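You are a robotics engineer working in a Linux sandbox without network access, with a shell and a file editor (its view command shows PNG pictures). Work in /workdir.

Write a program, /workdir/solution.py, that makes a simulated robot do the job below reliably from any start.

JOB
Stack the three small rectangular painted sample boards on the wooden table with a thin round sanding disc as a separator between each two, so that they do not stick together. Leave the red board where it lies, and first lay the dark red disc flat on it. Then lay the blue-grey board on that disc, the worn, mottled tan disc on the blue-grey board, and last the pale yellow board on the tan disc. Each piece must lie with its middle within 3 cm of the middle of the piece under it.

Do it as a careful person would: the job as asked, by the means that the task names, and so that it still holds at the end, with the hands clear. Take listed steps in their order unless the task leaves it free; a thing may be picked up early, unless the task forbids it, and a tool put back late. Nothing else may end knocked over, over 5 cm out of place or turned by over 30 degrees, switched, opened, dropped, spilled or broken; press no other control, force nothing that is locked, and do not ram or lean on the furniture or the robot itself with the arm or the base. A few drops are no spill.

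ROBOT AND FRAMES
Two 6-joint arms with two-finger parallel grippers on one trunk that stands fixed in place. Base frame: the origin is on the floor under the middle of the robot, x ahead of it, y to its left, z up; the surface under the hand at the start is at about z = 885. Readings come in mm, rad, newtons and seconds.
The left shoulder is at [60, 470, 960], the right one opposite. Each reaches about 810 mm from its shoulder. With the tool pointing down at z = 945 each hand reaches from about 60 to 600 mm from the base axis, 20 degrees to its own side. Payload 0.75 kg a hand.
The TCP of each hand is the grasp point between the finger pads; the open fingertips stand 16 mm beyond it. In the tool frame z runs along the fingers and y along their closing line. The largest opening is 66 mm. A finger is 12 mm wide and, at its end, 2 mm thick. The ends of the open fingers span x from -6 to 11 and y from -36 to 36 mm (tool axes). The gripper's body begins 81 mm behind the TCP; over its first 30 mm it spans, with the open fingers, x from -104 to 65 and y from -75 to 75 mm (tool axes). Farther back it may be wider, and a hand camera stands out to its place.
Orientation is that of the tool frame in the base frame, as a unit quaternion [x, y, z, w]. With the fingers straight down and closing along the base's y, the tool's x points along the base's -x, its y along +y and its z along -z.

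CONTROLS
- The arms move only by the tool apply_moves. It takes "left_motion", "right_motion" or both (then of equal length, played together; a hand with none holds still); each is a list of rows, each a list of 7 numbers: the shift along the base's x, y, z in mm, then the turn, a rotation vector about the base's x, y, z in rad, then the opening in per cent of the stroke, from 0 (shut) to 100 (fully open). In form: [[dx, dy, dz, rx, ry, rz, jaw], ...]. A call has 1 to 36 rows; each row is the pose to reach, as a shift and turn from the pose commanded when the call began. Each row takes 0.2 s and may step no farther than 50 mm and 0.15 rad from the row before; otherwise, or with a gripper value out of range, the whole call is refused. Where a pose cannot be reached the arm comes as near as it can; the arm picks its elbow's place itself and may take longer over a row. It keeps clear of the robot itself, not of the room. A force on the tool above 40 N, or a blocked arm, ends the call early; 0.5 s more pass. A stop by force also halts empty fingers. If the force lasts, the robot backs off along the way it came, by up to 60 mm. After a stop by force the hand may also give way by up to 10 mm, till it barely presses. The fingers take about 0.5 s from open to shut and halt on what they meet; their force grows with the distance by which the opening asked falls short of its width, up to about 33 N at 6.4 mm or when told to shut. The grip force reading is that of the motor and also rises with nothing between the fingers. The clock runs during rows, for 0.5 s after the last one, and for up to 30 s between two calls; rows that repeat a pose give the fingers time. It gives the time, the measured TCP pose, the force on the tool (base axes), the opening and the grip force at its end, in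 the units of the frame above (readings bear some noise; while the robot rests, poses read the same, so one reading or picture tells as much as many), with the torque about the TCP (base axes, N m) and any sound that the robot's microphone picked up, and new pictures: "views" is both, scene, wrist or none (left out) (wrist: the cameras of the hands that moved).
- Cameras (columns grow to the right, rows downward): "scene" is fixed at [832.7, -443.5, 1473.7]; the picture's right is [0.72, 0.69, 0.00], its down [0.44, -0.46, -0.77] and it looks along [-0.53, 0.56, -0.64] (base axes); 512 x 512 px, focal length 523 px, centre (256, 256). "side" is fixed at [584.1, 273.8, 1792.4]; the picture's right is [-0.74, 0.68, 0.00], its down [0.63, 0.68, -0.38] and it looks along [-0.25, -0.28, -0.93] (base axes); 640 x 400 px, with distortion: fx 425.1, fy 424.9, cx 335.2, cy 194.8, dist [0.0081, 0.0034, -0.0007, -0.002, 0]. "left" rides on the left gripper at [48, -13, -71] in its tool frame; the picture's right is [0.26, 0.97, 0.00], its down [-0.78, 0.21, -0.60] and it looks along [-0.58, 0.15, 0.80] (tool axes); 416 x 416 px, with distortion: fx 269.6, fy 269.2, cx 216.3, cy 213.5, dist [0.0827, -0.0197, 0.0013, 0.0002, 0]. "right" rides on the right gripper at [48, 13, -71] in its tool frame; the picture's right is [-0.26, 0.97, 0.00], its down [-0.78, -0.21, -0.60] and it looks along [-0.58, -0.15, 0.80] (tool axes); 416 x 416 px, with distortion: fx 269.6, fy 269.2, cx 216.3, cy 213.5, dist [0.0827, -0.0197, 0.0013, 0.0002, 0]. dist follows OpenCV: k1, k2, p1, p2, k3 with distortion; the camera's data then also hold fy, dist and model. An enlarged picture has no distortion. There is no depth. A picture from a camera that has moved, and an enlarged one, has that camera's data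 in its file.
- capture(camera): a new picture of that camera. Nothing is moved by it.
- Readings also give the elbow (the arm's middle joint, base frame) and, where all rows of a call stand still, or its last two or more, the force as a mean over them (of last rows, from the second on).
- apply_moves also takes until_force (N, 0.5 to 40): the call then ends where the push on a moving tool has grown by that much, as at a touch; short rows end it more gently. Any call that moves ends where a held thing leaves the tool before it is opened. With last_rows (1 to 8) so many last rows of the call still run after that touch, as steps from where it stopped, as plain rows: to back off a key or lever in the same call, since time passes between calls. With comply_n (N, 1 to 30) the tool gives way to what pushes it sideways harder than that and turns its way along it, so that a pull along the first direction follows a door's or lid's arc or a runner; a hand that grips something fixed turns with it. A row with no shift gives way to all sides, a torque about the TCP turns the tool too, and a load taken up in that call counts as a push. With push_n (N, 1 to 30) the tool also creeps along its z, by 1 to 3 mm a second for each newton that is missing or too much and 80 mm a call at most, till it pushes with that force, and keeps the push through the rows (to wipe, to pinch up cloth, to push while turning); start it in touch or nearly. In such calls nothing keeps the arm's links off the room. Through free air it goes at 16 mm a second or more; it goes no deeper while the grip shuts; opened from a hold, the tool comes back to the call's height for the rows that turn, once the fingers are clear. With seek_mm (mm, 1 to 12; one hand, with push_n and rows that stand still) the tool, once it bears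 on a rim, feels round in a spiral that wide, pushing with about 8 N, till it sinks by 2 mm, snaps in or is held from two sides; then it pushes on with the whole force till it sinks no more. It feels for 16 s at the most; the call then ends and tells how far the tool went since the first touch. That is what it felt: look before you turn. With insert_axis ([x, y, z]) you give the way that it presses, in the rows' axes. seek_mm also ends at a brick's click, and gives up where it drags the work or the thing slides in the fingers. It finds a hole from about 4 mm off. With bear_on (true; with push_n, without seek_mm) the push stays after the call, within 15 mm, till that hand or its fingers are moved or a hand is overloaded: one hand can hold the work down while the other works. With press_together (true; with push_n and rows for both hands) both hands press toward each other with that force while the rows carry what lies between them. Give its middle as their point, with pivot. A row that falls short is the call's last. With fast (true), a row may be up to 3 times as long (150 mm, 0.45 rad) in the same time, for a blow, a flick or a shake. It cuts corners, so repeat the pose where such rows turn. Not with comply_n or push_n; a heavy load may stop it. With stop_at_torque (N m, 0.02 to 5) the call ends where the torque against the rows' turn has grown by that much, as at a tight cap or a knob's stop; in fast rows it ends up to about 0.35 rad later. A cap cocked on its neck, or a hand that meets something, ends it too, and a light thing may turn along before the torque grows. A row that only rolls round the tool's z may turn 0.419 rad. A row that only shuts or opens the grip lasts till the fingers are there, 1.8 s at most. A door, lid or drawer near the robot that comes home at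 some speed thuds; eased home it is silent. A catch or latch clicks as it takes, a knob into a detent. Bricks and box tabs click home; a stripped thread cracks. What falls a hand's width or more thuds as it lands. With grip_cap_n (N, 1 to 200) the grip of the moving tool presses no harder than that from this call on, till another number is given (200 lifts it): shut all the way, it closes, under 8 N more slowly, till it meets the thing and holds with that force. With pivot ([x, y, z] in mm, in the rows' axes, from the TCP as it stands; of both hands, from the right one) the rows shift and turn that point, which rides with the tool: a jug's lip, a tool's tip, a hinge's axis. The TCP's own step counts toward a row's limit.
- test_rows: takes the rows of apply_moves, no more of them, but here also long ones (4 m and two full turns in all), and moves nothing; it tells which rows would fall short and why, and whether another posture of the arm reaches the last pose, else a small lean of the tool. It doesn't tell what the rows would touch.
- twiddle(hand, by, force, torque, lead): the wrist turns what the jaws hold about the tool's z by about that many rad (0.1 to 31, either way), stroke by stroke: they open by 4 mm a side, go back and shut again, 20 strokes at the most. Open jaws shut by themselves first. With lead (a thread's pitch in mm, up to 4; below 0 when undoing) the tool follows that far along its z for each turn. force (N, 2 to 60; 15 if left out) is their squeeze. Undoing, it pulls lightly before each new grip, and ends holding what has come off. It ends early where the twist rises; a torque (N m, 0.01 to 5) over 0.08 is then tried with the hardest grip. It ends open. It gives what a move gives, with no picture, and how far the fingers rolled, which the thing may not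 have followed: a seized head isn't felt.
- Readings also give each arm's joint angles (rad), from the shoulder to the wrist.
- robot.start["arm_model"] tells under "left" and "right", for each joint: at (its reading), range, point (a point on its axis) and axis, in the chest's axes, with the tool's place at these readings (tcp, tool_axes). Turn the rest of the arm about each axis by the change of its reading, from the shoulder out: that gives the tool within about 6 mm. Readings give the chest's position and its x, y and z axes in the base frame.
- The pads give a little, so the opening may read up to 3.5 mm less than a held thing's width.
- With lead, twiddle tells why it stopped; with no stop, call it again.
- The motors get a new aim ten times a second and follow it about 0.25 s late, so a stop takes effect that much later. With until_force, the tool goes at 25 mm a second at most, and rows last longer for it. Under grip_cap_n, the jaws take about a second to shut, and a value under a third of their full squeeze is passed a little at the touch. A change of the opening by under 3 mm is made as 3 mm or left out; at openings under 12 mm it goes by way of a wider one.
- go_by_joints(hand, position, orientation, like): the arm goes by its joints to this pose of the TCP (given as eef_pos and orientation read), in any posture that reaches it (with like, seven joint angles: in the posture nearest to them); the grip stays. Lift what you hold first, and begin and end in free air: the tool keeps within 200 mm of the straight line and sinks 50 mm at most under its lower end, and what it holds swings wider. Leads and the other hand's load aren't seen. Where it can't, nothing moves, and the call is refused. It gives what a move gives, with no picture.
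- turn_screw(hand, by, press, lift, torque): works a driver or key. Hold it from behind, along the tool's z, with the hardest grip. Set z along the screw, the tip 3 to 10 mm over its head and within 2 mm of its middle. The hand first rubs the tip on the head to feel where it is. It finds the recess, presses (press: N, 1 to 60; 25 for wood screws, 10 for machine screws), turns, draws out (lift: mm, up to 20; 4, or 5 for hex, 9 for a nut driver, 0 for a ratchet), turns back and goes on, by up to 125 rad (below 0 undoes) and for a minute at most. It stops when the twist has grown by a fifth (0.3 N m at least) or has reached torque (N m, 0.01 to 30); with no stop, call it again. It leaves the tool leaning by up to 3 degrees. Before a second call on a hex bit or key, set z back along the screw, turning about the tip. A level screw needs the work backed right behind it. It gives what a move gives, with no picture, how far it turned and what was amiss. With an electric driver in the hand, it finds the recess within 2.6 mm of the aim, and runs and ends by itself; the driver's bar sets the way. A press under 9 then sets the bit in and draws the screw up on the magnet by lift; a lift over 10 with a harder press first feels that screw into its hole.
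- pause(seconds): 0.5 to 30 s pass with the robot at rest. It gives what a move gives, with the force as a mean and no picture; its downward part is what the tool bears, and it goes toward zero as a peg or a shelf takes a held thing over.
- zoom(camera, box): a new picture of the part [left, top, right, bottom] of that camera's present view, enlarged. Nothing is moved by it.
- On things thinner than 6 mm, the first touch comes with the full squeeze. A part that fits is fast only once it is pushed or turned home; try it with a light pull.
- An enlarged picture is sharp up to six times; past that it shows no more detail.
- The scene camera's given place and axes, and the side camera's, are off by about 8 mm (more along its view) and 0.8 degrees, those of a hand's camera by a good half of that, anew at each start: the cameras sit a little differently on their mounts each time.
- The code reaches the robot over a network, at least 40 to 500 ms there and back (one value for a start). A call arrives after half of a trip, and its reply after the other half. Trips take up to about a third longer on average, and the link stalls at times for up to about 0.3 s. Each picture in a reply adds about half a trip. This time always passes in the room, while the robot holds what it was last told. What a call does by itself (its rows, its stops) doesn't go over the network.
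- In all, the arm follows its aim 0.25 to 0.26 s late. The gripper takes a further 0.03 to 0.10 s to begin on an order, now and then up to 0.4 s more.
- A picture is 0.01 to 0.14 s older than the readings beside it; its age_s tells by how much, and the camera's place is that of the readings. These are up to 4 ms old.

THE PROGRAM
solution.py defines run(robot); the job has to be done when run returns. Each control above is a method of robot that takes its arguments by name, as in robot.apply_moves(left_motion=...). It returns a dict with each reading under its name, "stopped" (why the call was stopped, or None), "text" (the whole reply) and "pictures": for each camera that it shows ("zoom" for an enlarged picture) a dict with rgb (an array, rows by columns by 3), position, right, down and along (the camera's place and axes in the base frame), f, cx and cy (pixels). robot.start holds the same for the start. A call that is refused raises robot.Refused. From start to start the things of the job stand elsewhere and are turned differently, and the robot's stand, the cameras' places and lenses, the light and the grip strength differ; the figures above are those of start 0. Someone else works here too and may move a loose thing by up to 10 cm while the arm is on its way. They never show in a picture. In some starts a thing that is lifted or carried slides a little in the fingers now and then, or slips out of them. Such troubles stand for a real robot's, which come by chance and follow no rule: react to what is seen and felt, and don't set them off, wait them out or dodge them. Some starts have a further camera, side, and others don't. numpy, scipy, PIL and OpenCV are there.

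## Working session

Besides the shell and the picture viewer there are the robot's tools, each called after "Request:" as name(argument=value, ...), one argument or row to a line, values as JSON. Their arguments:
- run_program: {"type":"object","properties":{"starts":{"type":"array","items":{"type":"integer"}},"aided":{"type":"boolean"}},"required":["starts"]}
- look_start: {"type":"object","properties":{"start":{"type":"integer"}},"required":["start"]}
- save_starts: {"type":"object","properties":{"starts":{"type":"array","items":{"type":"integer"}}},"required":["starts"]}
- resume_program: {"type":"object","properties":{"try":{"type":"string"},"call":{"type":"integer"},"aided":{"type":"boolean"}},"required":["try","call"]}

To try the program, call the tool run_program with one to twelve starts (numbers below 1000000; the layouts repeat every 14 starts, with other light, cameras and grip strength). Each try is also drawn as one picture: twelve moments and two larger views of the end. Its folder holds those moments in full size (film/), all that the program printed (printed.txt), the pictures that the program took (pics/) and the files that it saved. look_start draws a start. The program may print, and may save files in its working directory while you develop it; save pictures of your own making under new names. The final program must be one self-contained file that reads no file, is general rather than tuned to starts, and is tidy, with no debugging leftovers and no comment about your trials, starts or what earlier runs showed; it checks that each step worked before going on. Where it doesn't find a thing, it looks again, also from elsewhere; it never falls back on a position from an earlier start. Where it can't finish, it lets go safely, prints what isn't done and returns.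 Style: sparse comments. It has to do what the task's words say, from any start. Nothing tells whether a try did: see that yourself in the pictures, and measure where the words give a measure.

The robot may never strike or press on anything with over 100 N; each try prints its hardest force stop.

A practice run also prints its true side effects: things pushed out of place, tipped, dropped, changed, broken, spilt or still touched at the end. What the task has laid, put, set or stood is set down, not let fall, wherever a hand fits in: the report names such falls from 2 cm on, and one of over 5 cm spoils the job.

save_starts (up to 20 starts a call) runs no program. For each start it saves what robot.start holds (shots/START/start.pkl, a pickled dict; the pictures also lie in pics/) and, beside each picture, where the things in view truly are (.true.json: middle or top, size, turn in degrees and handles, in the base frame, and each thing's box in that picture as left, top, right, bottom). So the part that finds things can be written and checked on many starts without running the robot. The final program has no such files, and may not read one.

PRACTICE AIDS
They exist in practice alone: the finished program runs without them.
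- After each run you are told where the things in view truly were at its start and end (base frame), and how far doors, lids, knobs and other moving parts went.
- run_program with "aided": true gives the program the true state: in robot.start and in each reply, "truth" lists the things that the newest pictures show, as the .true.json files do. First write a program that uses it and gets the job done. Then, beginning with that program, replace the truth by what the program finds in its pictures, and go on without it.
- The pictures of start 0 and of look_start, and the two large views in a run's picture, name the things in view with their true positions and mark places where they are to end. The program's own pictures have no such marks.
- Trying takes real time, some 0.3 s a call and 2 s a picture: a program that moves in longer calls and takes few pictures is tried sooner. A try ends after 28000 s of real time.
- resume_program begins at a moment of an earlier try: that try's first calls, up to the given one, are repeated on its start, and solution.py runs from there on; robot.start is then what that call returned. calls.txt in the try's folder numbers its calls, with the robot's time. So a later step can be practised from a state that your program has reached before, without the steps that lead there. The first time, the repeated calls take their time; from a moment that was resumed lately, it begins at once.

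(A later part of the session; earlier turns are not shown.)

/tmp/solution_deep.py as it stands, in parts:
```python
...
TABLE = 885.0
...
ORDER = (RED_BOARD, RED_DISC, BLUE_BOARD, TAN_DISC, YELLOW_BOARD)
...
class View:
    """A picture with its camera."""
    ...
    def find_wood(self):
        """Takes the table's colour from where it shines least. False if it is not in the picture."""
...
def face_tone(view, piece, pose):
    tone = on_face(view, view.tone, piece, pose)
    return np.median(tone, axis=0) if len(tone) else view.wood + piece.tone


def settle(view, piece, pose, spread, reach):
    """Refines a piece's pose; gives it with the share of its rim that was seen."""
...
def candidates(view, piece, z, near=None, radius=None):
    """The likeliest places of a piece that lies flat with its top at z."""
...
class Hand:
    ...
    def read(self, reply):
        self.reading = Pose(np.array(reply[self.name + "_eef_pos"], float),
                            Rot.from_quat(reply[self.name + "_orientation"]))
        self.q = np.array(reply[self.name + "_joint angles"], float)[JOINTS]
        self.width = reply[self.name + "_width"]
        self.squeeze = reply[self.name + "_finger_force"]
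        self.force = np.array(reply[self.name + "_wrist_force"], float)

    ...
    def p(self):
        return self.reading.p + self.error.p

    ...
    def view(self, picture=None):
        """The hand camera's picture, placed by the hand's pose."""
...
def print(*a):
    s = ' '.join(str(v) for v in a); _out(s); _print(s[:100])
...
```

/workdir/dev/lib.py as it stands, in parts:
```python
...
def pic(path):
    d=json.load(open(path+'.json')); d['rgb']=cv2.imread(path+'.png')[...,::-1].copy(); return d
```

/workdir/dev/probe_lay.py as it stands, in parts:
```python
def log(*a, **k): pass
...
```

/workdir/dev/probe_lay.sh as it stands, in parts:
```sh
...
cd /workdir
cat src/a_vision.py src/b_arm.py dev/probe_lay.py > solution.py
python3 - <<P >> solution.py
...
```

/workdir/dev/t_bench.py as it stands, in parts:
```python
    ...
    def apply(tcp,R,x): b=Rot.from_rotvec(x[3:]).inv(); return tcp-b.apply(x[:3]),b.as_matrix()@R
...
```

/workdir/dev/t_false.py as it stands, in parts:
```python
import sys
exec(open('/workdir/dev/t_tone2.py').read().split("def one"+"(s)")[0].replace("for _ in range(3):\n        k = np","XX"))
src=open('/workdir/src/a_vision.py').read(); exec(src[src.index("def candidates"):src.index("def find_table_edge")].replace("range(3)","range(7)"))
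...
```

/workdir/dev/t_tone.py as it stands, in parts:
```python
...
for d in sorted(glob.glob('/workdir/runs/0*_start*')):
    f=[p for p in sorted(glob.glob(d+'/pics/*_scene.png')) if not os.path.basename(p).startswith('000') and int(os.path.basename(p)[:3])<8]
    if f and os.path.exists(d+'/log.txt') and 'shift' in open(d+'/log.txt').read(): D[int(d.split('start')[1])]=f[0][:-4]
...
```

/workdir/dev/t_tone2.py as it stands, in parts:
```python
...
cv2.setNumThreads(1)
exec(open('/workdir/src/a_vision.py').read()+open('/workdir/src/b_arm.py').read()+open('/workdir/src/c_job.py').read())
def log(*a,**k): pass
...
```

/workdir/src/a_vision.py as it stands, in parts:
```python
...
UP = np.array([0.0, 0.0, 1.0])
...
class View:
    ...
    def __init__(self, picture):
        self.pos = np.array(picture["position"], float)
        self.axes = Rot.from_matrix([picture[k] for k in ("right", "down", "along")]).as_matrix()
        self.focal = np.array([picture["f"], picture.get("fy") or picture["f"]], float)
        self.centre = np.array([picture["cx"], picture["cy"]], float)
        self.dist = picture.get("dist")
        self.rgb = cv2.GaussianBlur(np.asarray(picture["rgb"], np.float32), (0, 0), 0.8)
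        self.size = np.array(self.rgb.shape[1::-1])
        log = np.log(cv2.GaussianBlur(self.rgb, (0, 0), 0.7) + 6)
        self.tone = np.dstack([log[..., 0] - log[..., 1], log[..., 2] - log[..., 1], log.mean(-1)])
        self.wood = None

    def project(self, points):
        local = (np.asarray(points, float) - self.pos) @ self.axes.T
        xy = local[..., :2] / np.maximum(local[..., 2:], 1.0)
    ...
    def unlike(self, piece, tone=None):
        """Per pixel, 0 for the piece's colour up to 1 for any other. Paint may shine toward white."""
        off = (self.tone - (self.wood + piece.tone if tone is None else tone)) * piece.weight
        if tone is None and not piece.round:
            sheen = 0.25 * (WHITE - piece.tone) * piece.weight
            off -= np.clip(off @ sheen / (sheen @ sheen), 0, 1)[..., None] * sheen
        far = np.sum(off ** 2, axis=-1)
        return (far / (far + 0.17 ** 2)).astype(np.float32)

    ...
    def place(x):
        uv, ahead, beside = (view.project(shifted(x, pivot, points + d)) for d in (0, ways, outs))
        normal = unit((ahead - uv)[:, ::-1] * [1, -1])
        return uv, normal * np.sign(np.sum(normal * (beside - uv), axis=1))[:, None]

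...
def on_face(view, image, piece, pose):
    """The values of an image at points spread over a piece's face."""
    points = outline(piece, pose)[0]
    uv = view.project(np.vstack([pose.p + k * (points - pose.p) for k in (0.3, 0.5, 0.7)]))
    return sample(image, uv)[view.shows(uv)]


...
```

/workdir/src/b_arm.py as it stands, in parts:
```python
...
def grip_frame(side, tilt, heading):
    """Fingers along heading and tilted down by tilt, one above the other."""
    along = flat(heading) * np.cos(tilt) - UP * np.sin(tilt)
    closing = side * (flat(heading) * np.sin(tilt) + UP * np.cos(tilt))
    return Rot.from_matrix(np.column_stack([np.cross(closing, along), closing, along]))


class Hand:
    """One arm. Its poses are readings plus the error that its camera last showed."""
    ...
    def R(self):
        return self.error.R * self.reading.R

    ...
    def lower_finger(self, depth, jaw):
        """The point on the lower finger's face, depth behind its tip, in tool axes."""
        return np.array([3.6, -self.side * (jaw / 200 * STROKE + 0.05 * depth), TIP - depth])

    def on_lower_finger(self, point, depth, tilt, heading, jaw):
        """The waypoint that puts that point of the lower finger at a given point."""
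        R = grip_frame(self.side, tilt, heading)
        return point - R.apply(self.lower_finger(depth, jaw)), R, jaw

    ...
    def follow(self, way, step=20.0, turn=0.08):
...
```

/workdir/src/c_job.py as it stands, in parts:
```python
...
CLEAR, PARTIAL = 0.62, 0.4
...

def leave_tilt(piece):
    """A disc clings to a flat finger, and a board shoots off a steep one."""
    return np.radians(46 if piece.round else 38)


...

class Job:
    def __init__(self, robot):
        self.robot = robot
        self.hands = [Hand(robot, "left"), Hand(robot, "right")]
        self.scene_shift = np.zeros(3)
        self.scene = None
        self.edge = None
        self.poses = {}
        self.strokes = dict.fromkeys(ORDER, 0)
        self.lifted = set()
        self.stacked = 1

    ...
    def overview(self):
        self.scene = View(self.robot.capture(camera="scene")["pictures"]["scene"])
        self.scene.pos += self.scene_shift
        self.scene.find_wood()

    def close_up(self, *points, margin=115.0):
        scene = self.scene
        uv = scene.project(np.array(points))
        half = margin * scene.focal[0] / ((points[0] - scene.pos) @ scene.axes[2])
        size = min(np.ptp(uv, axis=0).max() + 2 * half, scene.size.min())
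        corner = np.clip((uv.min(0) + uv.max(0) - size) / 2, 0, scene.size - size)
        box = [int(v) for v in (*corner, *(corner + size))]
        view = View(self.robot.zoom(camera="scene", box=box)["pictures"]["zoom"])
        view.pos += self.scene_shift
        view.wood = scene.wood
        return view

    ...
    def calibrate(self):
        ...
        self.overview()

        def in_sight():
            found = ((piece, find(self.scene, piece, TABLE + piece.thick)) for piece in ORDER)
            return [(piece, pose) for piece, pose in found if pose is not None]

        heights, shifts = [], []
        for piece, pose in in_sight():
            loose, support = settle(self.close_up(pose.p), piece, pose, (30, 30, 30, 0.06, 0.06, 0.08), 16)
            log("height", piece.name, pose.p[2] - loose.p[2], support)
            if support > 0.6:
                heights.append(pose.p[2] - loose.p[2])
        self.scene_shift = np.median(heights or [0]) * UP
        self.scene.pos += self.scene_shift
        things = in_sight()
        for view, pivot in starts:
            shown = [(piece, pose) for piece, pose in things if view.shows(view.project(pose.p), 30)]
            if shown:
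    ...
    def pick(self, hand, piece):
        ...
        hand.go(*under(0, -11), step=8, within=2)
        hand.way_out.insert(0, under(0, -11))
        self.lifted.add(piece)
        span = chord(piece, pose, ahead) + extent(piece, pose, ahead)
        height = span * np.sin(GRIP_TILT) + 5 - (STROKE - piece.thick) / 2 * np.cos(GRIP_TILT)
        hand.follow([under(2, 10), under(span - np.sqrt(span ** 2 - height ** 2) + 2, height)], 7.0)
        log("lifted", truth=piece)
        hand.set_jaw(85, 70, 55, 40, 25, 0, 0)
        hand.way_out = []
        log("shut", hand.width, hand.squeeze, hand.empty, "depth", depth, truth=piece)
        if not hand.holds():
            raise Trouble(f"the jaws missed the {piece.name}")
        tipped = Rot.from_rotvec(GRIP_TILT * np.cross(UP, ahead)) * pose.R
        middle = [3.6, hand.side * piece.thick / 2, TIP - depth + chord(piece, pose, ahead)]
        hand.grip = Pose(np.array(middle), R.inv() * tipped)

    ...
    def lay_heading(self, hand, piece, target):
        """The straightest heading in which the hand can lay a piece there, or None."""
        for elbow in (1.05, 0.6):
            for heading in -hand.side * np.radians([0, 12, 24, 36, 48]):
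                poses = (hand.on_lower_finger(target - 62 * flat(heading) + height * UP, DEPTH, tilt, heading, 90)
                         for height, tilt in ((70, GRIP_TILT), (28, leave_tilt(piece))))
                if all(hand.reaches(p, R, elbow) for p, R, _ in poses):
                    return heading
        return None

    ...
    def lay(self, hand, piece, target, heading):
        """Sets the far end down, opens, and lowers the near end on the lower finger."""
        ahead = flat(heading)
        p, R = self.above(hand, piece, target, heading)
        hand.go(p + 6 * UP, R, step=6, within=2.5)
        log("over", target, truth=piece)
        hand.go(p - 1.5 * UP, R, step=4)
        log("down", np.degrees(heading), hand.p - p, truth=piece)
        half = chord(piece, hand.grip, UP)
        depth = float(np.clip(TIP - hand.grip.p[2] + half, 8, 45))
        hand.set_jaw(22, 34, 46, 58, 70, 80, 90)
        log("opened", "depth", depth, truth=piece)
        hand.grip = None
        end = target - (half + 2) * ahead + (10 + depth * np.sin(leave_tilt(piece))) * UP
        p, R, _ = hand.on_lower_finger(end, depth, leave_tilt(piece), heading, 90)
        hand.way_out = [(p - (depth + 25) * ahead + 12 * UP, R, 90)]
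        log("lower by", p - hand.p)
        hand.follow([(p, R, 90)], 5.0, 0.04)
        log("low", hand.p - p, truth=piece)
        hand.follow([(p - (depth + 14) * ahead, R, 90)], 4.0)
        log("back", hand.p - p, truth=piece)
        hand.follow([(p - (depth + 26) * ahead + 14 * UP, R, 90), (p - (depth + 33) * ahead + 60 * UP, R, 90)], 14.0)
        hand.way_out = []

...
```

View /workdir/view/a.png

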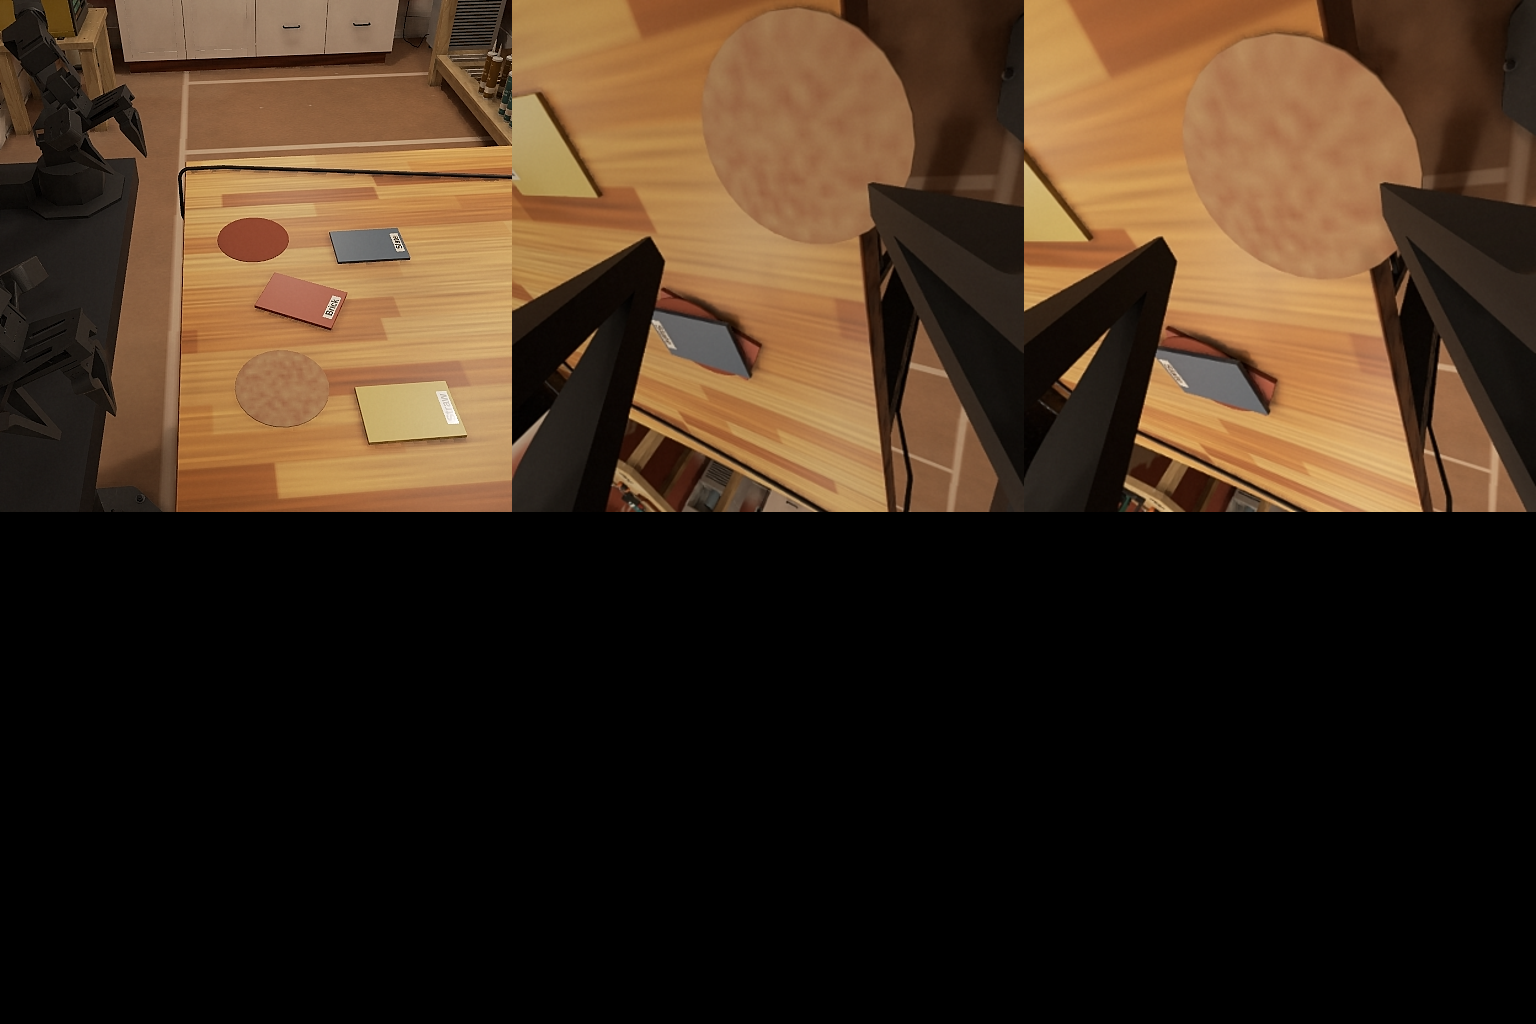

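```bash
cd /workdir && cat dev/lib.py | head -40; cat runs/054_start501369/pics/011_scene.json; cat runs/054_start501369/pics/012_zoom.json; nproc
```

```text
import pickle,json,glob,numpy as np,cv2
def load(s): return pickle.load(open(f'/workdir/shots/{s}/start.pkl','rb'))
def truth(s):
    T={}
    for f in glob.glob(f'/workdir/shots/{s}/pics/*.true.json'):
        for t in json.load(open(f))['things']: T[t['name']]=t
    return T
def project(p,P):
    P=np.asarray(P,float); d=P-np.asarray(p['position'])
    z=d@np.asarray(p['along']); x=d@np.asarray(p['right'])/z; y=d@np.asarray(p['down'])/z
    if p.get('dist') is not None:
        k1,k2,p1,p2,k3=p['dist']; r=x*x+y*y; g=1+k1*r+k2*r*r+k3*r**3
        x,y=x*g+2*p1*x*y+p2*(r+2*x*x),y*g+p1*(r+2*y*y)+2*p2*x*y
    return np.stack([p['cx']+p['f']*x,p['cy']+p.get('fy',p['f'])*y],-1)
def top(p,z,x0=0,x1=800,y0=-600,y1=600,s=2.0):
    X,Y=np.meshgrid(np.arange(x0,x1,s),np.arange(y0,y1,s),indexing='ij')
    uv=project(p,np.stack([X,Y,np.full_like(X,z,dtype=float)],-1)).astype(np.float32)
    return cv2.remap(p['rgb'],uv[...,0]-.5,uv[...,1]-.5,cv2.INTER_LINEAR)
def pic(path):
    d=json.load(open(path+'.json')); d['rgb']=cv2.imread(path+'.png')[...,::-1].copy(); return d
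{"position": [366.5, -609.9, 1524.2], "right": [0.9962, -0.0868, 0.0], "down": [-0.0553, -0.6348, -0.7707], "along": [0.0669, 0.7678, -0.6372], "f": 579.1, "cx": 256.0, "cy": 256.0, "age_s": 0.07}{"position": [366.5, -609.9, 1524.2], "right": [0.9962, -0.0868, 0.0], "down": [-0.0553, -0.6348, -0.7707], "along": [0.0669, 0.7678, -0.6372], "f": 1425.6, "cx": 444.3, "cy": -118.2, "age_s": 0.091}2
```

```bash
cd /workdir && cat > dev/t_learn.py <<'P'
import sys
exec(open('/workdir/dev/t_tone2.py').read().split("def one"+"(s)")[0])
RUNS=sorted(glob.glob('/workdir/runs/054_*')+glob.glob('/workdir/runs/041_*')+glob.glob('/workdir/runs/034_*')+glob.glob('/workdir/runs/03[01]_*'))
def one(d):
    fs=sorted(glob.glob(d+'/pics/*_scene.png'))[1:]
    out=[]; learned={}
    for f in fs[:1]+fs[2:9]:
        v=View(pic(f[:-4])); v.find_wood()
        for k in (1,3):
            piece=ORDER[k]
            if piece not in learned:
                g,sc=next(candidates(v,piece,TABLE+2)); pose,sup=settle(v,piece,g,(6,6,0,0,0,.08),5)
                learned[piece]=face_tone(v,piece,pose); prior=v.wood+piece.tone
            res=[]
            for w in (0,.5,1):
                q=piece._replace(tone=(1-w)*np.array(piece.tone)+w*(learned[piece]-v.wood))
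                c=list(candidates(v,q,TABLE+2))+[(None,0)]*2
                res+= [c[0][1],c[1][1]]
            out.append([RUNS.index(d),k]+res)
    return out
with Pool(2) as p: A=np.array(sum(p.map(one,RUNS),[]))
np.save('dev/learn.npy',A)
for k in (1,3):
    a=A[A[:,1]==k]; ok=a[:,2:8:2].max(1)>.7
    print(k,len(a),ok.sum())
    for j,w in enumerate((0,.5,1)): print(' w',w,'true',np.percentile(a[ok,2+2*j],[0,1,5,20,50]),'second',np.percentile(a[:,3+2*j],[50,90,100]))
    for r in a[ok][np.argsort(a[ok][:,2:8:2].min(1))[:10]]: print('   ',RUNS[int(r[0])][-16:],r[2:])
P
time python3 dev/t_learn.py
```

```text
1 245 132
 w 0 true [0.73 0.75 0.81 0.86 0.93] second [0.19 0.29 0.41]
 w 0.5 true [0.77 0.81 0.85 0.9  0.96] second [0.19 0.29 0.42]
 w 1 true [0.79 0.82 0.87 0.92 0.97] second [0.18 0.29 0.42]
    /041_start501369 [0.73 0.26 0.89 0.24 0.95 0.23]
    /041_start600021 [0.74 0.39 0.77 0.4  0.79 0.39]
    /041_start501369 [0.75 0.23 0.91 0.23 0.97 0.23]
    /041_start600057 [0.77 0.13 0.8  0.15 0.81 0.15]
    /041_start600013 [0.79 0.16 0.83 0.18 0.86 0.17]
    /041_start600057 [0.8  0.29 0.83 0.28 0.83 0.25]
    /041_start600021 [0.81 0.41 0.82 0.42 0.83 0.42]
    /041_start600057 [0.81 0.3  0.83 0.28 0.83 0.26]
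    /041_start600021 [0.82 0.16 0.83 0.16 0.84 0.16]
    /034_start508164 [0.82 0.16 0.87 0.18 0.9  0.18]
3 245 214
 w 0 true [0.56 0.61 0.69 0.88 0.93] second [0.2  0.25 0.37]
 w 0.5 true [0.81 0.84 0.87 0.92 0.95] second [0.2  0.26 0.41]
 w 1 true [0.85 0.89 0.93 0.95 0.96] second [0.21 0.28 0.44]
    /054_start501369 [0.56 0.25 0.81 0.24 0.96 0.27]
    /054_start501369 [0.6  0.24 0.84 0.24 0.96 0.27]
    /054_start501369 [0.6  0.24 0.84 0.22 0.96 0.28]
    /041_start501369 [0.67 0.25 0.86 0.23 0.95 0.27]
    /034_start501369 [0.68 0.25 0.86 0.23 0.95 0.28]
    /034_start501369 [0.68 0.24 0.86 0.22 0.95 0.27]
    /034_start501369 [0.68 0.24 0.87 0.24 0.95 0.27]
    /054_start501369 [0.68 0.24 0.87 0.24 0.95 0.29]
    /054_start501369 [0.68 0.24 0.87 0.23 0.95 0.27]
    /034_start501369 [0.68 0.24 0.87 0.25 0.95 0.28]
real	0m35.672s
user	1m3.711s
sys	0m2.528s
```

```bash
cd /workdir && cp -r src src_v6 && cat dev/probe_lay.py && python3 - <<'P'
import re
a=open('src/a_vision.py').read()
a=a.replace('''        self.wood = None

    def project''','''        self.wood = None
        self.known_tones = {}

    def project''')
a=a.replace('''        off = (self.tone - (self.wood + piece.tone if tone is None else tone)) * piece.weight
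        if tone is None and not piece.round:''','''        tone = self.known_tones.get(piece) if tone is None else tone
        off = (self.tone - (self.wood + piece.tone if tone is None else tone)) * piece.weight
        if tone is None and not piece.round:''')
open('src/a_vision.py','w').write(a)
c=open('src/c_job.py').read()
old=c[c.index('def leave_tilt'):c.index('class Job')]
new='''def leave_tilts(piece):
    """The finger's first and last tilt as it leaves: a piece clings to a flat one, and a board shoots off a steep one."""
    return np.radians((46, 46) if piece.round else (33, 42))


def find(view, piece, z, near=None, radius=None):
    """A piece's pose, or None. A partial match needs a clear rim; a board's also its colour and a known place."""
    for guess, score in candidates(view, piece, z, near, radius):
        if score < (CLEAR if near is None and not piece.round else PARTIAL):
            break
        scale = view.focal[0] / np.linalg.norm(guess.p - view.pos)
        pose, support = settle(view, piece, guess, (6, 6, 0, 0, 0, 0.08), max(5, 6 * scale))
        alike = on_face(view, view.unlike(piece), piece, pose) < 0.25
        log("   find", piece.name, float(score), support, float(alike.mean()))
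        coloured = piece.round or alike.sum() > 0.25 * len(alike)
        if score >= CLEAR or (coloured and support > (0.7 if near is None else 0.5)):
            return pose
    return None


'''
c=c.replace(old,new)
c=c.replace('''        self.scene = None
''','''        self.scene = None
        self.disc_tones = {}
''')
c=c.replace('''        self.scene.find_wood()

    def close_up''','''        self.scene.find_wood()
        self.scene.known_tones = self.disc_tones

    def close_up''')
c=c.replace('''        view.wood = scene.wood
''','''        view.wood, view.known_tones = scene.wood, scene.known_tones
''')
c=c.replace('''            loose, support = settle(self.close_up(pose.p), piece, pose, (30, 30, 30, 0.06, 0.06, 0.08), 16)
''','''            view = self.close_up(pose.p)
            if piece.round:
                # The discs are matt, so they look the same wherever they lie.
                self.disc_tones[piece] = face_tone(view, piece, pose)
            loose, support = settle(view, piece, pose, (30, 30, 30, 0.06, 0.06, 0.08), 16)
''')
c=c.replace('(28, leave_tilt(piece))','(28, leave_tilts(piece)[1])')
open('src/c_job.py','w').write(c)
P
```

```text
def log(*a, **k): pass
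def run(robot):
    np.set_printoptions(precision=0, suppress=True)
    p = robot.start["pictures"].get("zoom")
    hands = [n for n in ("left", "right") if robot.start[n + "_eef_pos"][0] > 300]
    name = hands[0]
    st = dict(robot.start)
    st.update(FIXED)
    st["pictures"] = robot.capture(camera=name)["pictures"]
    robot_start = robot.start
    class R_:
        start = st; Refused = robot.Refused; apply_moves = staticmethod(robot.apply_moves)
    hand = Hand(R_, name); hand.jaw = 90
    def truth():
        T = robot.capture(camera="scene")["truth"]
        return [next(t for t in T if t["name"].startswith(n)) for n in NAMES]
    up, low = truth()
    heading = np.radians(HEADING); ahead = flat(heading); half = 64 if up["size"][2] < 3 else 62.5
    t = np.radians(up["tilt"])
    near = np.array(up["centre"]) - half * (ahead * np.cos(t) - UP * np.sin(t)) - up["size"][2] / 2 * UP
    depth = DEPTH_
    p, R, _ = hand.on_lower_finger(near, depth, GRIP_TILT if CLEAR_ else np.radians(T0), heading, 90)
    hand.error = Pose(p - hand.reading.p, R * hand.reading.R.inv())
    hand.lead = list(hand.rows([(hand.p - 9 * UP, hand.R, 90)], 4.0, 0.08))[-1][1]
    target = np.array(low["centre"]) + low["size"][2] / 2 * UP
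    t0, t1 = np.radians([T0, T1])
    end = target - (half + 2) * ahead + (CLEAR_ + depth * np.sin(t0)) * UP
    p, R, _ = hand.on_lower_finger(end, depth, t0, heading, 90)
    if CLEAR_: hand.follow([(p, R, 90)], 5.0, 0.04)
    else:
        p, R = hand.p, hand.R; hand.lead = list(hand.rows([(hand.p - 10 * UP + 14 * ahead, Rot.from_rotvec(.07 * np.cross(UP, ahead)) * hand.R, 90)], 4.0, 0.08))[-1][1]
    a, b = truth()
    tip = p + R.apply(hand.lower_finger(0, 90))
    way = [hand.on_lower_finger(tip - k * (depth + 14) * ahead, 0, t0 + min(1, k * 1.8) * (t1 - t0), heading, 90) for k in np.linspace(0, 1, 7)[1:]]
    hand.follow(way, 4.0, 0.04)
    c, d = truth()
    f = lambda x: np.array([(np.array(x["centre"]) - target) @ v for v in (ahead, np.cross(UP, ahead))])
    print(f"{T0}->{T1}: low {f(a)} tilt {a['tilt']} under {f(b)} | end {f(c)} tilt {c['tilt']} under {f(d)}")
```

```bash
cd /workdir && python3 - <<'P'
c=open('src/c_job.py').read()
old=c[c.index("        end = target - (half + 2) * ahead + (10"):c.index("        hand.way_out = []\n\n    def put_aside")]
new='''        first, last = leave_tilts(piece)
        tip = target - (half + 2 - depth * np.cos(first)) * ahead + 9 * UP

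        def drawn_back(distance, height=0.0):
            tilt = first + (last - first) * min(1, 1.8 * distance / (depth + 14))
            return hand.on_lower_finger(tip - distance * ahead + height * UP, 0, tilt, heading, 90)

        hand.way_out = [drawn_back(depth + 25, 12)]
        log("lower by", drawn_back(0)[0] - hand.p)
        hand.follow([drawn_back(0)], 5.0, 0.04)
        log("low", hand.p - drawn_back(0)[0], truth=piece)
        hand.follow([drawn_back(distance) for distance in np.linspace(0, depth + 14, 7)[1:]], 4.0, 0.04)
        log("back", hand.p - drawn_back(depth + 14)[0], truth=piece)
        hand.follow([drawn_back(depth + 26, 14), drawn_back(depth + 33, 60)], 14.0)
'''
c=c.replace(old,new)
open('src/c_job.py','w').write(c)
P
python3 - <<'P'
import numpy as np
exec(open('/workdir/src/a_vision.py').read()+open('/workdir/src/b_arm.py').read())
# old tip vs new tip
class H: side=1
for side in (1,-1):
  H.side=side
  for t in (33,46):
    t=np.radians(t); depth=33; R=grip_frame(side,t,0)
    end=np.array([-64.,0,9+depth*np.sin(t)])
    p=end-R.apply(Hand.lower_finger(H,depth,90)); tip=p+R.apply(Hand.lower_finger(H,0,90))
    print(tip, -64+depth*np.cos(t))
P
```

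```text
[-35.42521685   0.          10.38380644] -36.323871257801
[-3.98893631e+01 -2.22044605e-15  1.01461863e+01] -41.07627377485309
[-35.42521685   0.          10.38380644] -36.323871257801
[-3.98893631e+01  2.22044605e-15  1.01461863e+01] -41.07627377485309
```

```bash
cd /workdir && sed -i 's/tip = target - (half + 2 - depth \* np.cos(first)) \* ahead + 9 \* UP/tip = target - (half + 1 - depth * np.cos(first)) * ahead + 10 * UP/' src/c_job.py && grep -n "tip = target" src/c_job.py && dev/build.sh
```

```text
580:        tip = target - (half + 1 - depth * np.cos(first)) * ahead + 10 * UP
```

Request:
run_program(
  starts=[501369,600032,210013,490004,910011,600018,600021,600074,27,2002],
)

```text
start 501369: the program ran to its end; ended at 522 s after 366 calls; force stops 0; side effects: none; picture: runs/063_start501369/film.png
truly, at the start (base frame, mm): new sanding disc middle [425.0, 206.0, 886.0], turned -76.0 degrees; brick sample board middle [489.0, 42.0, 888.0], turned 62.0 degrees; slate sample board middle [625.0, 167.0, 888.0], turned 90.0 degrees; used sanding disc middle [440.0, -120.0, 886.0], turned 90.0 degrees; straw sample board middle [599.0, -175.0, 888.0], turned 90.0 degrees
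truly, at the end (base frame, mm): new sanding disc middle [500.0, 45.0, 892.0], turned -77.0 degrees; brick sample board middle [489.0, 42.0, 888.0], turned 62.0 degrees; slate sample board middle [499.0, 45.0, 896.0], turned 91.0 degrees; used sanding disc middle [496.0, 45.0, 900.0], turned 117.0 degrees; straw sample board middle [343.0, -188.0, 888.0], turned 92.0 degrees
While at the blue-grey board: the blue-grey board does not overhang enough.
While at the pale yellow board: the pale yellow board did not follow the fingertips.
While at the pale yellow board: the pale yellow board did not follow the fingertips.
While at the pale yellow board: the pale yellow board did not follow the fingertips.
While at the pale yellow board: the pale yellow board did not follow the fingertips.
While at the pale yellow board: the pale yellow board did not follow the fingertips.
While at the pale yellow board: the pale yellow board did not follow the fingertips.
While at the pale yellow board: the pale yellow board did not follow the fingertips.
While at the pale yellow board: the pale yellow board did not follow the fingertips.
While at the pale yellow board: the pale yellow board did not follow the fingertips.
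While at the pale yellow board: the pale yellow board did not follow the fingertips.
While at the pale yellow board: the pale yellow board did not follow the fingertips.
Stopped: the pale yellow board could not be laid in 12 tries. Not stacked: pale yellow board.

start 600032: the program ran to its end; ended at 314 s after 177 calls; force stops 0; side effects: none; picture: runs/063_start600032/film.png
truly, at the start (base frame, mm): new sanding disc middle [445.0, 236.0, 886.0], turned -121.0 degrees; brick sample board middle [484.0, 69.0, 888.0], turned 103.0 degrees; slate sample board middle [603.0, 208.0, 888.0], turned 90.0 degrees; used sanding disc middle [440.0, -120.0, 886.0], turned 90.0 degrees; straw sample board middle [595.0, -184.0, 888.0], turned 90.0 degrees
truly, at the end (base frame, mm): new sanding disc middle [485.0, 65.0, 892.0], turned -117.0 degrees; brick sample board middle [484.0, 69.0, 888.0], turned 103.0 degrees; slate sample board middle [491.0, 68.0, 896.0], turned 91.0 degrees; used sanding disc middle [486.0, 70.0, 900.0], turned 119.0 degrees; straw sample board middle [490.0, 76.0, 904.0], turned 125.0 degrees
The dark red disc lies 4 mm from the middle of the red board.
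The blue-grey board lies 5 mm from the middle of the dark red disc.
The tan disc lies 4 mm from the middle of the blue-grey board.
The pale yellow board lies 8 mm from the middle of the tan disc.

start 210013: the program ran to its end; ended at 310 s after 201 calls; force stops 0; side effects: none; picture: runs/063_start210013/film.png
truly, at the start (base frame, mm): new sanding disc middle [369.0, 310.0, 886.0], turned 15.0 degrees; brick sample board middle [420.0, 105.0, 888.0], turned -102.0 degrees; slate sample board middle [526.0, 343.0, 888.0], turned 90.0 degrees; used sanding disc middle [390.0, -20.0, 886.0], turned 90.0 degrees; straw sample board middle [530.0, -7.0, 888.0], turned 90.0 degrees
truly, at the end (base frame, mm): new sanding disc middle [415.0, 105.0, 892.0], turned 11.0 degrees; brick sample board middle [420.0, 105.0, 888.0], turned -102.0 degrees; slate sample board middle [410.0, 104.0, 896.0], turned 90.0 degrees; used sanding disc middle [410.0, 105.0, 900.0], turned 126.0 degrees; straw sample board middle [412.0, 105.0, 904.0], turned 126.0 degrees
NOTE 30 left hand out of reach, approached as far as the arm can: row 10 (row 10: the arm would meet
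NOTE 74 left hand out of reach, approached as far as the arm can: row 9 (row 9: the arm would meet t
The dark red disc lies 6 mm from the middle of the red board.
The blue-grey board lies 5 mm from the middle of the dark red disc.
The tan disc lies 2 mm from the middle of the blue-grey board.
The pale yellow board lies 1 mm from the middle of the tan disc.

start 490004: the program ran to its end; ended at 296 s after 177 calls; force stops 0; side effects: none; picture: runs/063_start490004/film.png
truly, at the start (base frame, mm): new sanding disc middle [390.0, 220.0, 886.0], turned 90.0 degrees; brick sample board middle [413.0, 47.0, 888.0], turned 16.0 degrees; slate sample board middle [535.0, 195.0, 888.0], turned 90.0 degrees; used sanding disc middle [390.0, -120.0, 886.0], turned 90.0 degrees; straw sample board middle [562.0, -178.0, 888.0], turned 90.0 degrees
truly, at the end (base frame, mm): new sanding disc middle [415.0, 47.0, 892.0], turned 91.0 degrees; brick sample board middle [413.0, 47.0, 888.0], turned 16.0 degrees; slate sample board middle [419.0, 45.0, 896.0], turned 89.0 degrees; used sanding disc middle [420.0, 44.0, 900.0], turned 103.0 degrees; straw sample board middle [429.0, 45.0, 904.0], turned 101.0 degrees
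The dark red disc lies 3 mm from the middle of the red board.
The blue-grey board lies 3 mm from the middle of the dark red disc.
The tan disc lies 2 mm from the middle of the blue-grey board.
The pale yellow board lies 9 mm from the middle of the tan disc.

start 910011: the program ran to its end; ended at 278 s after 212 calls; force stops 0; side effects: none; picture: runs/063_start910011/film.png
truly, at the start (base frame, mm): new sanding disc middle [390.0, 111.0, 886.0], turned 76.0 degrees; brick sample board middle [431.0, -59.0, 888.0], turned 40.0 degrees; slate sample board middle [553.0, 130.0, 888.0], turned 90.0 degrees; used sanding disc middle [390.0, -220.0, 886.0], turned 90.0 degrees; straw sample board middle [576.0, -250.0, 888.0], turned 90.0 degrees
truly, at the end (base frame, mm): new sanding disc middle [434.0, -59.0, 892.0], turned 51.0 degrees; brick sample board middle [431.0, -59.0, 888.0], turned 40.0 degrees; slate sample board middle [435.0, -61.0, 896.0], turned 78.0 degrees; used sanding disc middle [441.0, -60.0, 900.0], turned 93.0 degrees; straw sample board middle [443.0, -61.0, 904.0], turned 90.0 degrees
While at the blue-grey board: the blue-grey board does not overhang enough.
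The dark red disc lies 4 mm from the middle of the red board.
The blue-grey board lies 2 mm from the middle of the dark red disc.
The tan disc lies 6 mm from the middle of the blue-grey board.
The pale yellow board lies 1 mm from the middle of the tan disc.

start 600018: the program ran to its end; ended at 322 s after 189 calls; force stops 0; side effects: none; picture: runs/063_start600018/film.png
truly, at the start (base frame, mm): new sanding disc middle [445.0, 236.0, 886.0], turned -121.0 degrees; brick sample board middle [484.0, 69.0, 888.0], turned 103.0 degrees; slate sample board middle [603.0, 208.0, 888.0], turned 90.0 degrees; used sanding disc middle [440.0, -120.0, 886.0], turned 90.0 degrees; straw sample board middle [595.0, -184.0, 888.0], turned 90.0 degrees
truly, at the end (base frame, mm): new sanding disc middle [480.0, 68.0, 892.0], turned -121.0 degrees; brick sample board middle [484.0, 69.0, 888.0], turned 103.0 degrees; slate sample board middle [491.0, 64.0, 896.0], turned 89.0 degrees; used sanding disc middle [481.0, 67.0, 900.0], turned 121.0 degrees; straw sample board middle [483.0, 65.0, 904.0], turned 123.0 degrees
The dark red disc lies 5 mm from the middle of the red board.
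The blue-grey board lies 12 mm from the middle of the dark red disc.
The tan disc lies 9 mm from the middle of the blue-grey board.
The pale yellow board lies 2 mm from the middle of the tan disc.

start 600021: the program ran to its end; ended at 262 s after 172 calls; force stops 0; side effects: none; picture: runs/063_start600021/film.png
truly, at the start (base frame, mm): new sanding disc middle [446.0, 183.0, 886.0], turned -27.0 degrees; brick sample board middle [485.0, 34.0, 888.0], turned -104.0 degrees; slate sample board middle [630.0, 149.0, 888.0], turned 90.0 degrees; used sanding disc middle [440.0, -170.0, 886.0], turned 90.0 degrees; straw sample board middle [574.0, -194.0, 888.0], turned 90.0 degrees
truly, at the end (base frame, mm): new sanding disc middle [484.0, 33.0, 892.0], turned -29.0 degrees; brick sample board middle [485.0, 34.0, 888.0], turned -104.0 degrees; slate sample board middle [484.0, 33.0, 896.0], turned 90.0 degrees; used sanding disc middle [489.0, 34.0, 900.0], turned 107.0 degrees; straw sample board middle [487.0, 37.0, 904.0], turned 100.0 degrees
The dark red disc lies 3 mm from the middle of the red board.
The blue-grey board lies 1 mm from the middle of the dark red disc.
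The tan disc lies 6 mm from the middle of the blue-grey board.
The pale yellow board lies 3 mm from the middle of the tan disc.

start 600074: the program ran to its end; ended at 359 s after 209 calls; force stops 0; side effects: none; picture: runs/063_start600074/film.png
truly, at the start (base frame, mm): new sanding disc middle [445.0, 236.0, 886.0], turned -121.0 degrees; brick sample board middle [484.0, 69.0, 888.0], turned 103.0 degrees; slate sample board middle [603.0, 208.0, 888.0], turned 90.0 degrees; used sanding disc middle [440.0, -120.0, 886.0], turned 90.0 degrees; straw sample board middle [595.0, -184.0, 888.0], turned 90.0 degrees
truly, at the end (base frame, mm): new sanding disc middle [485.0, 65.0, 892.0], turned -118.0 degrees; brick sample board middle [484.0, 69.0, 888.0], turned 103.0 degrees; slate sample board middle [486.0, 66.0, 896.0], turned 92.0 degrees; used sanding disc middle [480.0, 73.0, 900.0], turned 119.0 degrees; straw sample board middle [478.0, 74.0, 904.0], turned 123.0 degrees
The dark red disc lies 4 mm from the middle of the red board.
The blue-grey board lies 1 mm from the middle of the dark red disc.
The tan disc lies 9 mm from the middle of the blue-grey board.
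The pale yellow board lies 3 mm from the middle of the tan disc.

start 27: the program ran to its end; ended at 513 s after 306 calls; force stops 0; side effects: none; picture: runs/063_start27/film.png
truly, at the start (base frame, mm): new sanding disc middle [369.0, 310.0, 886.0], turned 15.0 degrees; brick sample board middle [420.0, 105.0, 888.0], turned -102.0 degrees; slate sample board middle [526.0, 343.0, 888.0], turned 90.0 degrees; used sanding disc middle [390.0, -20.0, 886.0], turned 90.0 degrees; straw sample board middle [530.0, -7.0, 888.0], turned 90.0 degrees
truly, at the end (base frame, mm): new sanding disc middle [422.0, 105.0, 892.0], turned 5.0 degrees; brick sample board middle [420.0, 105.0, 888.0], turned -102.0 degrees; slate sample board middle [430.0, 104.0, 896.0], turned 89.0 degrees; used sanding disc middle [428.0, 108.0, 900.0], turned 121.0 degrees; straw sample board middle [430.0, 110.0, 904.0], turned 126.0 degrees
While at the dark red disc: the dark red disc did not follow the fingertips.
NOTE 50 left hand out of reach, approached as far as the arm can: row 10 (row 10: the arm would meet
NOTE 108 left hand out of reach, approached as far as the arm can: row 10 (row 10: the arm would mee
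While at the tan disc: the tan disc did not follow the fingertips.
While at the tan disc: the tan disc did not follow the fingertips.
While at the pale yellow board: the pale yellow board does not overhang enough.
The dark red disc lies 2 mm from the middle of the red board.
The blue-grey board lies 9 mm from the middle of the dark red disc.
The tan disc lies 4 mm from the middle of the blue-grey board.
The pale yellow board lies 3 mm from the middle of the tan disc.

start 2002: the program ran to its end; ended at 299 s after 179 calls; force stops 0; side effects: none; picture: runs/063_start2002/film.png
truly, at the start (base frame, mm): new sanding disc middle [383.0, 225.0, 886.0], turned 127.0 degrees; brick sample board middle [448.0, 45.0, 888.0], turned 110.0 degrees; slate sample board middle [557.0, 254.0, 888.0], turned 90.0 degrees; used sanding disc middle [390.0, -120.0, 886.0], turned 90.0 degrees; straw sample board middle [554.0, -136.0, 888.0], turned 90.0 degrees
truly, at the end (base frame, mm): new sanding disc middle [444.0, 43.0, 892.0], turned 133.0 degrees; brick sample board middle [448.0, 45.0, 888.0], turned 110.0 degrees; slate sample board middle [443.0, 43.0, 896.0], turned 92.0 degrees; used sanding disc middle [441.0, 46.0, 900.0], turned 97.0 degrees; straw sample board middle [443.0, 48.0, 904.0], turned 100.0 degrees
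The dark red disc lies 5 mm from the middle of the red board.
The blue-grey board lies 0 mm from the middle of the dark red disc.
The tan disc lies 4 mm from the middle of the blue-grey board.
The pale yellow board lies 3 mm from the middle of the tan disc.
```

```bash
cd /workdir && grep -vE 'press|drag ' runs/063_start501369/log.txt | grep -n "" | sed -n '/laid.*used/,$p' | head -60 | cut -c1-220; ls runs/063_start501369/pics | grep png | tr '\n' ' '
```

```text
125:[154 247s] laid [-4.1 -0.2  2. ] used=[492.7  46.8 900. ]
126:[154 247s] review new=[496.9  46.7 892. ] slate=[496.7  47.  896. ] used=[492.7  46.8 900. ] straw=[ 594.6 -175.   888. ] brick=[486.   44.2 888. ]
127:[154 247s] stroke [14.  0.  0.] ([ 315.9 -195.   891. ])
128:[156 255s]    find pale yellow board 0.81 0.80 0.76
129:[156 255s] hover [ 0.3 -3.2 51.5] straw=[ 594.5 -175.1  888. ]
130:[169 273s]    find pale yellow board 0.67 0.82 0.06
131:[169 273s] dragged [ 360.7 -193.1  891. ] straw=[ 364.  -189.5  888. ]
132:[173 280s]    find pale yellow board 0.79 1.00 0.08
133:[173 280s]    find tan disc 0.82 0.82 1.00
134:[174 280s]    find pale yellow board 0.74 0.98 0.00
135:[174 280s] review new=[496.9  46.7 892. ] slate=[496.7  47.  896. ] used=[492.7  46.8 900. ] straw=[ 338.4 -189.2  888. ] brick=[486.   44.2 888. ]
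136:[174 280s] stroke [14.  0.  0.] ([ 315.9 -189.2  891. ])
137:[176 284s]    find pale yellow board 0.68 0.90 0.01
138:[176 284s] hover [-2.  -3.  53.3] straw=[ 338.3 -189.2  888. ]
139:[184 293s]    find pale yellow board 0.57 0.75 0.03
140:[185 293s]    find pale yellow board 0.46 0.33 0.29
141:[185 293s] dragged [ 338.4 -189.2  891. ] straw=None
142:While at the pale yellow board: the pale yellow board did not follow the fingertips.
143:[187 298s]    find pale yellow board 0.79 1.00 0.07
144:[187 298s]    find tan disc 0.81 0.81 1.00
145:[188 298s]    find pale yellow board 0.74 0.97 0.00
146:[188 298s] review new=[496.8  46.7 892. ] slate=[496.7  47.  896. ] used=[492.7  46.8 900. ] straw=[ 338.8 -188.9  888. ] brick=[486.   44.2 888. ]
147:[188 298s] stroke [14.  0.  0.] ([ 315.9 -188.9  891. ])
148:[190 302s]    find pale yellow board 0.67 0.86 0.00
149:[190 302s] hover [-0.8 -3.8 53. ] straw=[ 338.9 -188.8  888. ]
150:[199 312s]    find pale yellow board 0.58 0.73 0.05
151:[200 312s]    find pale yellow board 0.48 0.34 0.34
152:[200 312s] dragged [ 338.8 -188.9  891. ] straw=None
153:While at the pale yellow board: the pale yellow board did not follow the fingertips.
154:[202 317s]    find pale yellow board 0.79 1.00 0.07
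155:[202 317s]    find tan disc 0.82 0.82 1.00
156:[203 317s]    find pale yellow board 0.73 0.98 0.01
157:[203 317s] review new=[496.8  46.7 892. ] slate=[496.7  47.  896. ] used=[492.7  46.8 900. ] straw=[ 339.6 -188.   888. ] brick=[486.   44.2 888. ]
158:[203 317s] stroke [71.5  0.  -6. ] ([ 315.9 -188.   891. ])
159:[205 320s]    find pale yellow board 0.73 0.97 0.01
160:[205 320s] hover [-114.   -20.3  101.3] straw=[ 339.6 -188.   888. ]
161:[206 320s] wrist [-2.9  1.2  2.7] [-1.  -2.5  1.7] (0.88 1.00) x [ 2.7 -1.2 -2.9]
162:[208 323s] wrist [-3.1  1.4  2. ] [-0.9 -2.4  1.9] (0.83 1.00) x [ 0.2 -0.2  0.7]
163:[219 335s] dragged [ 338.8 -188.6  891. ] straw=None
164:While at the pale yellow board: the pale yellow board did not follow the fingertips.
165:[221 340s]    find pale yellow board 0.79 1.00 0.07
166:[221 340s]    find tan disc 0.82 0.83 1.00
167:[222 340s]    find pale yellow board 0.73 0.97 0.01
168:[222 340s] review new=[496.8  46.7 892. ] slate=[496.7  47.  896. ] used=[492.7  46.8 900. ] straw=[ 337.4 -187.9  888. ] brick=[486.   44.2 888. ]
169:[222 340s] stroke [71.5  0.  -6. ] ([ 315.9 -187.9  891. ])
170:[224 344s]    find pale yellow board 0.72 0.96 0.01
171:[224 344s] hover [-115.4  -21.2  102.5] straw=[ 337.5 -187.9  888. ]
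172:[225 344s] wrist [-2.7  1.   2.1] [-0.8 -2.6  1.7] (0.88 1.00) x [ 2.6 -1.  -2.2]
173:[227 346s] wrist [-2.5  1.3  1.9] [-0.8 -2.4  1.9] (0.83 1.00) x [-0.2 -0.3  0.2]
174:[236 356s] dragged [ 337.4 -187.9  891. ] straw=None
175:While at the pale yellow board: the pale yellow board did not follow the fingertips.
176:[238 361s]    find pale yellow board 0.80 1.00 0.06
177:[238 361s]    find tan disc 0.82 0.83 1.00
178:[239 361s]    find pale yellow board 0.73 0.98 0.01
179:[239 361s] review new=[496.9  46.7 892. ] slate=[496.7  47.  896. ] used=[492.7  46.8 900. ] straw=[ 337.3 -187.9  888. ] brick=[486.   44.2 888. ]
180:[239 361s] stroke [71.5  0.  -6. ] ([ 315.9 -187.9  891. ])
181:[241 365s]    find pale yellow board 0.72 0.96 0.01
182:[241 365s] hover [-115.6  -20.2  103. ] straw=[ 337.4 -187.9  888. ]
183:[242 365s] wrist [-3.1  0.3  1.4] [-1.1 -2.4  1.7] (0.86 1.00) x [ 3.  -0.4 -1.5]
184:[244 368s] wrist [-2.8  1.3  2.3] [-0.8 -2.3  1.8] (0.83 1.00) x [-0.4 -1.  -0.9]
000_left.png 000_right.png 000_scene.png 000_side.png 005_scene.png 006_zoom.png 007_zoom.png 008_zoom.png 009_zoom.png 010_zoom.png 011_scene.png 012_zoom.png 013_zoom.png 014_scene.png 015_zoom.png 018_zoom.png 031_zoom.png 036_zoom.png 037_left.png 040_left.png 047_zoom.png 050_zoom.png 052_zoom.png 063_scene.png 064_zoom.png 067_zoom.png 086_zoom.png 091_zoom.png 093_scene.png 094_zoom.png 096_zoom.png 107_zoom.png 111_zoom.png 113_left.png 115_left.png 122_zoom.png 124_zoom.png 127_zoom.png 136_scene.png 137_zoom.png 139_zoom.png 150_zoom.png 155_zoom.png 156_right.png 158_right.png 165_zoom.png 167_zoom.png 170_zoom.png 181_scene.png 182_zoom.png 184_zoom.png 198_zoom.png 203_scene.png 204_zoom.png 206_zoom.png 214_zoom.png 215_right.png 218_scene.png 219_zoom.png 221_zoom.png 230_zoom.png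 231_right.png 234_scene.png 235_zoom.png 237_zoom.png 238_right.png 240_right.png 251_zoom.png 252_right.png 254_scene.png 255_zoom.png 257_zoom.png 258_right.png 260_right.png 268_zoom.png 269_right.png 272_scene.png 273_zoom.png 275_zoom.png 276_right.png 278_right.png 290_zoom.png 291_right.png 293_scene.png 294_zoom.png 296_zoom.png 297_right.png 299_right.png 308_zoom.png 309_right.png 312_scene.png 313_zoom.png 315_zoom.png 316_right.png 318_right.png 327_zoom.png 328_right.png 331_scene.png 332_zoom.png 334_zoom.png 335_right.png 337_right.png 346_zoom.png 347_right.png 349_scene.png 350_zoom.png 352_zoom.png 353_right.png 355_right.png 363_zoom.png 364_right.png 366_scene.png 367_zoom.png 369_zoom.png 370_right.png 372_right.png 381_zoom.png 382_right.png 384_scene.png 385_zoom.png 387_zoom.png 388_right.png 390_right.png 399_zoom.png 400_right.png 402_scene.png 403_zoom.png 
```

```bash
cd /workdir && python3 - <<'P'
from PIL import Image
d='runs/063_start501369/pics/'
fs=[d+x+'.png' for x in ('198_zoom','203_scene','204_zoom','214_zoom','215_right','251_zoom')]
ims=[Image.open(f).convert('RGB').resize((512,512)) for f in fs[:6]]
o=Image.new('RGB',(512*3,512*2))
for i,m in enumerate(ims): o.paste(m,(512*(i%3),512*(i//3)))
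o.save('view/a.png')
P
```

```text
(no output)
```

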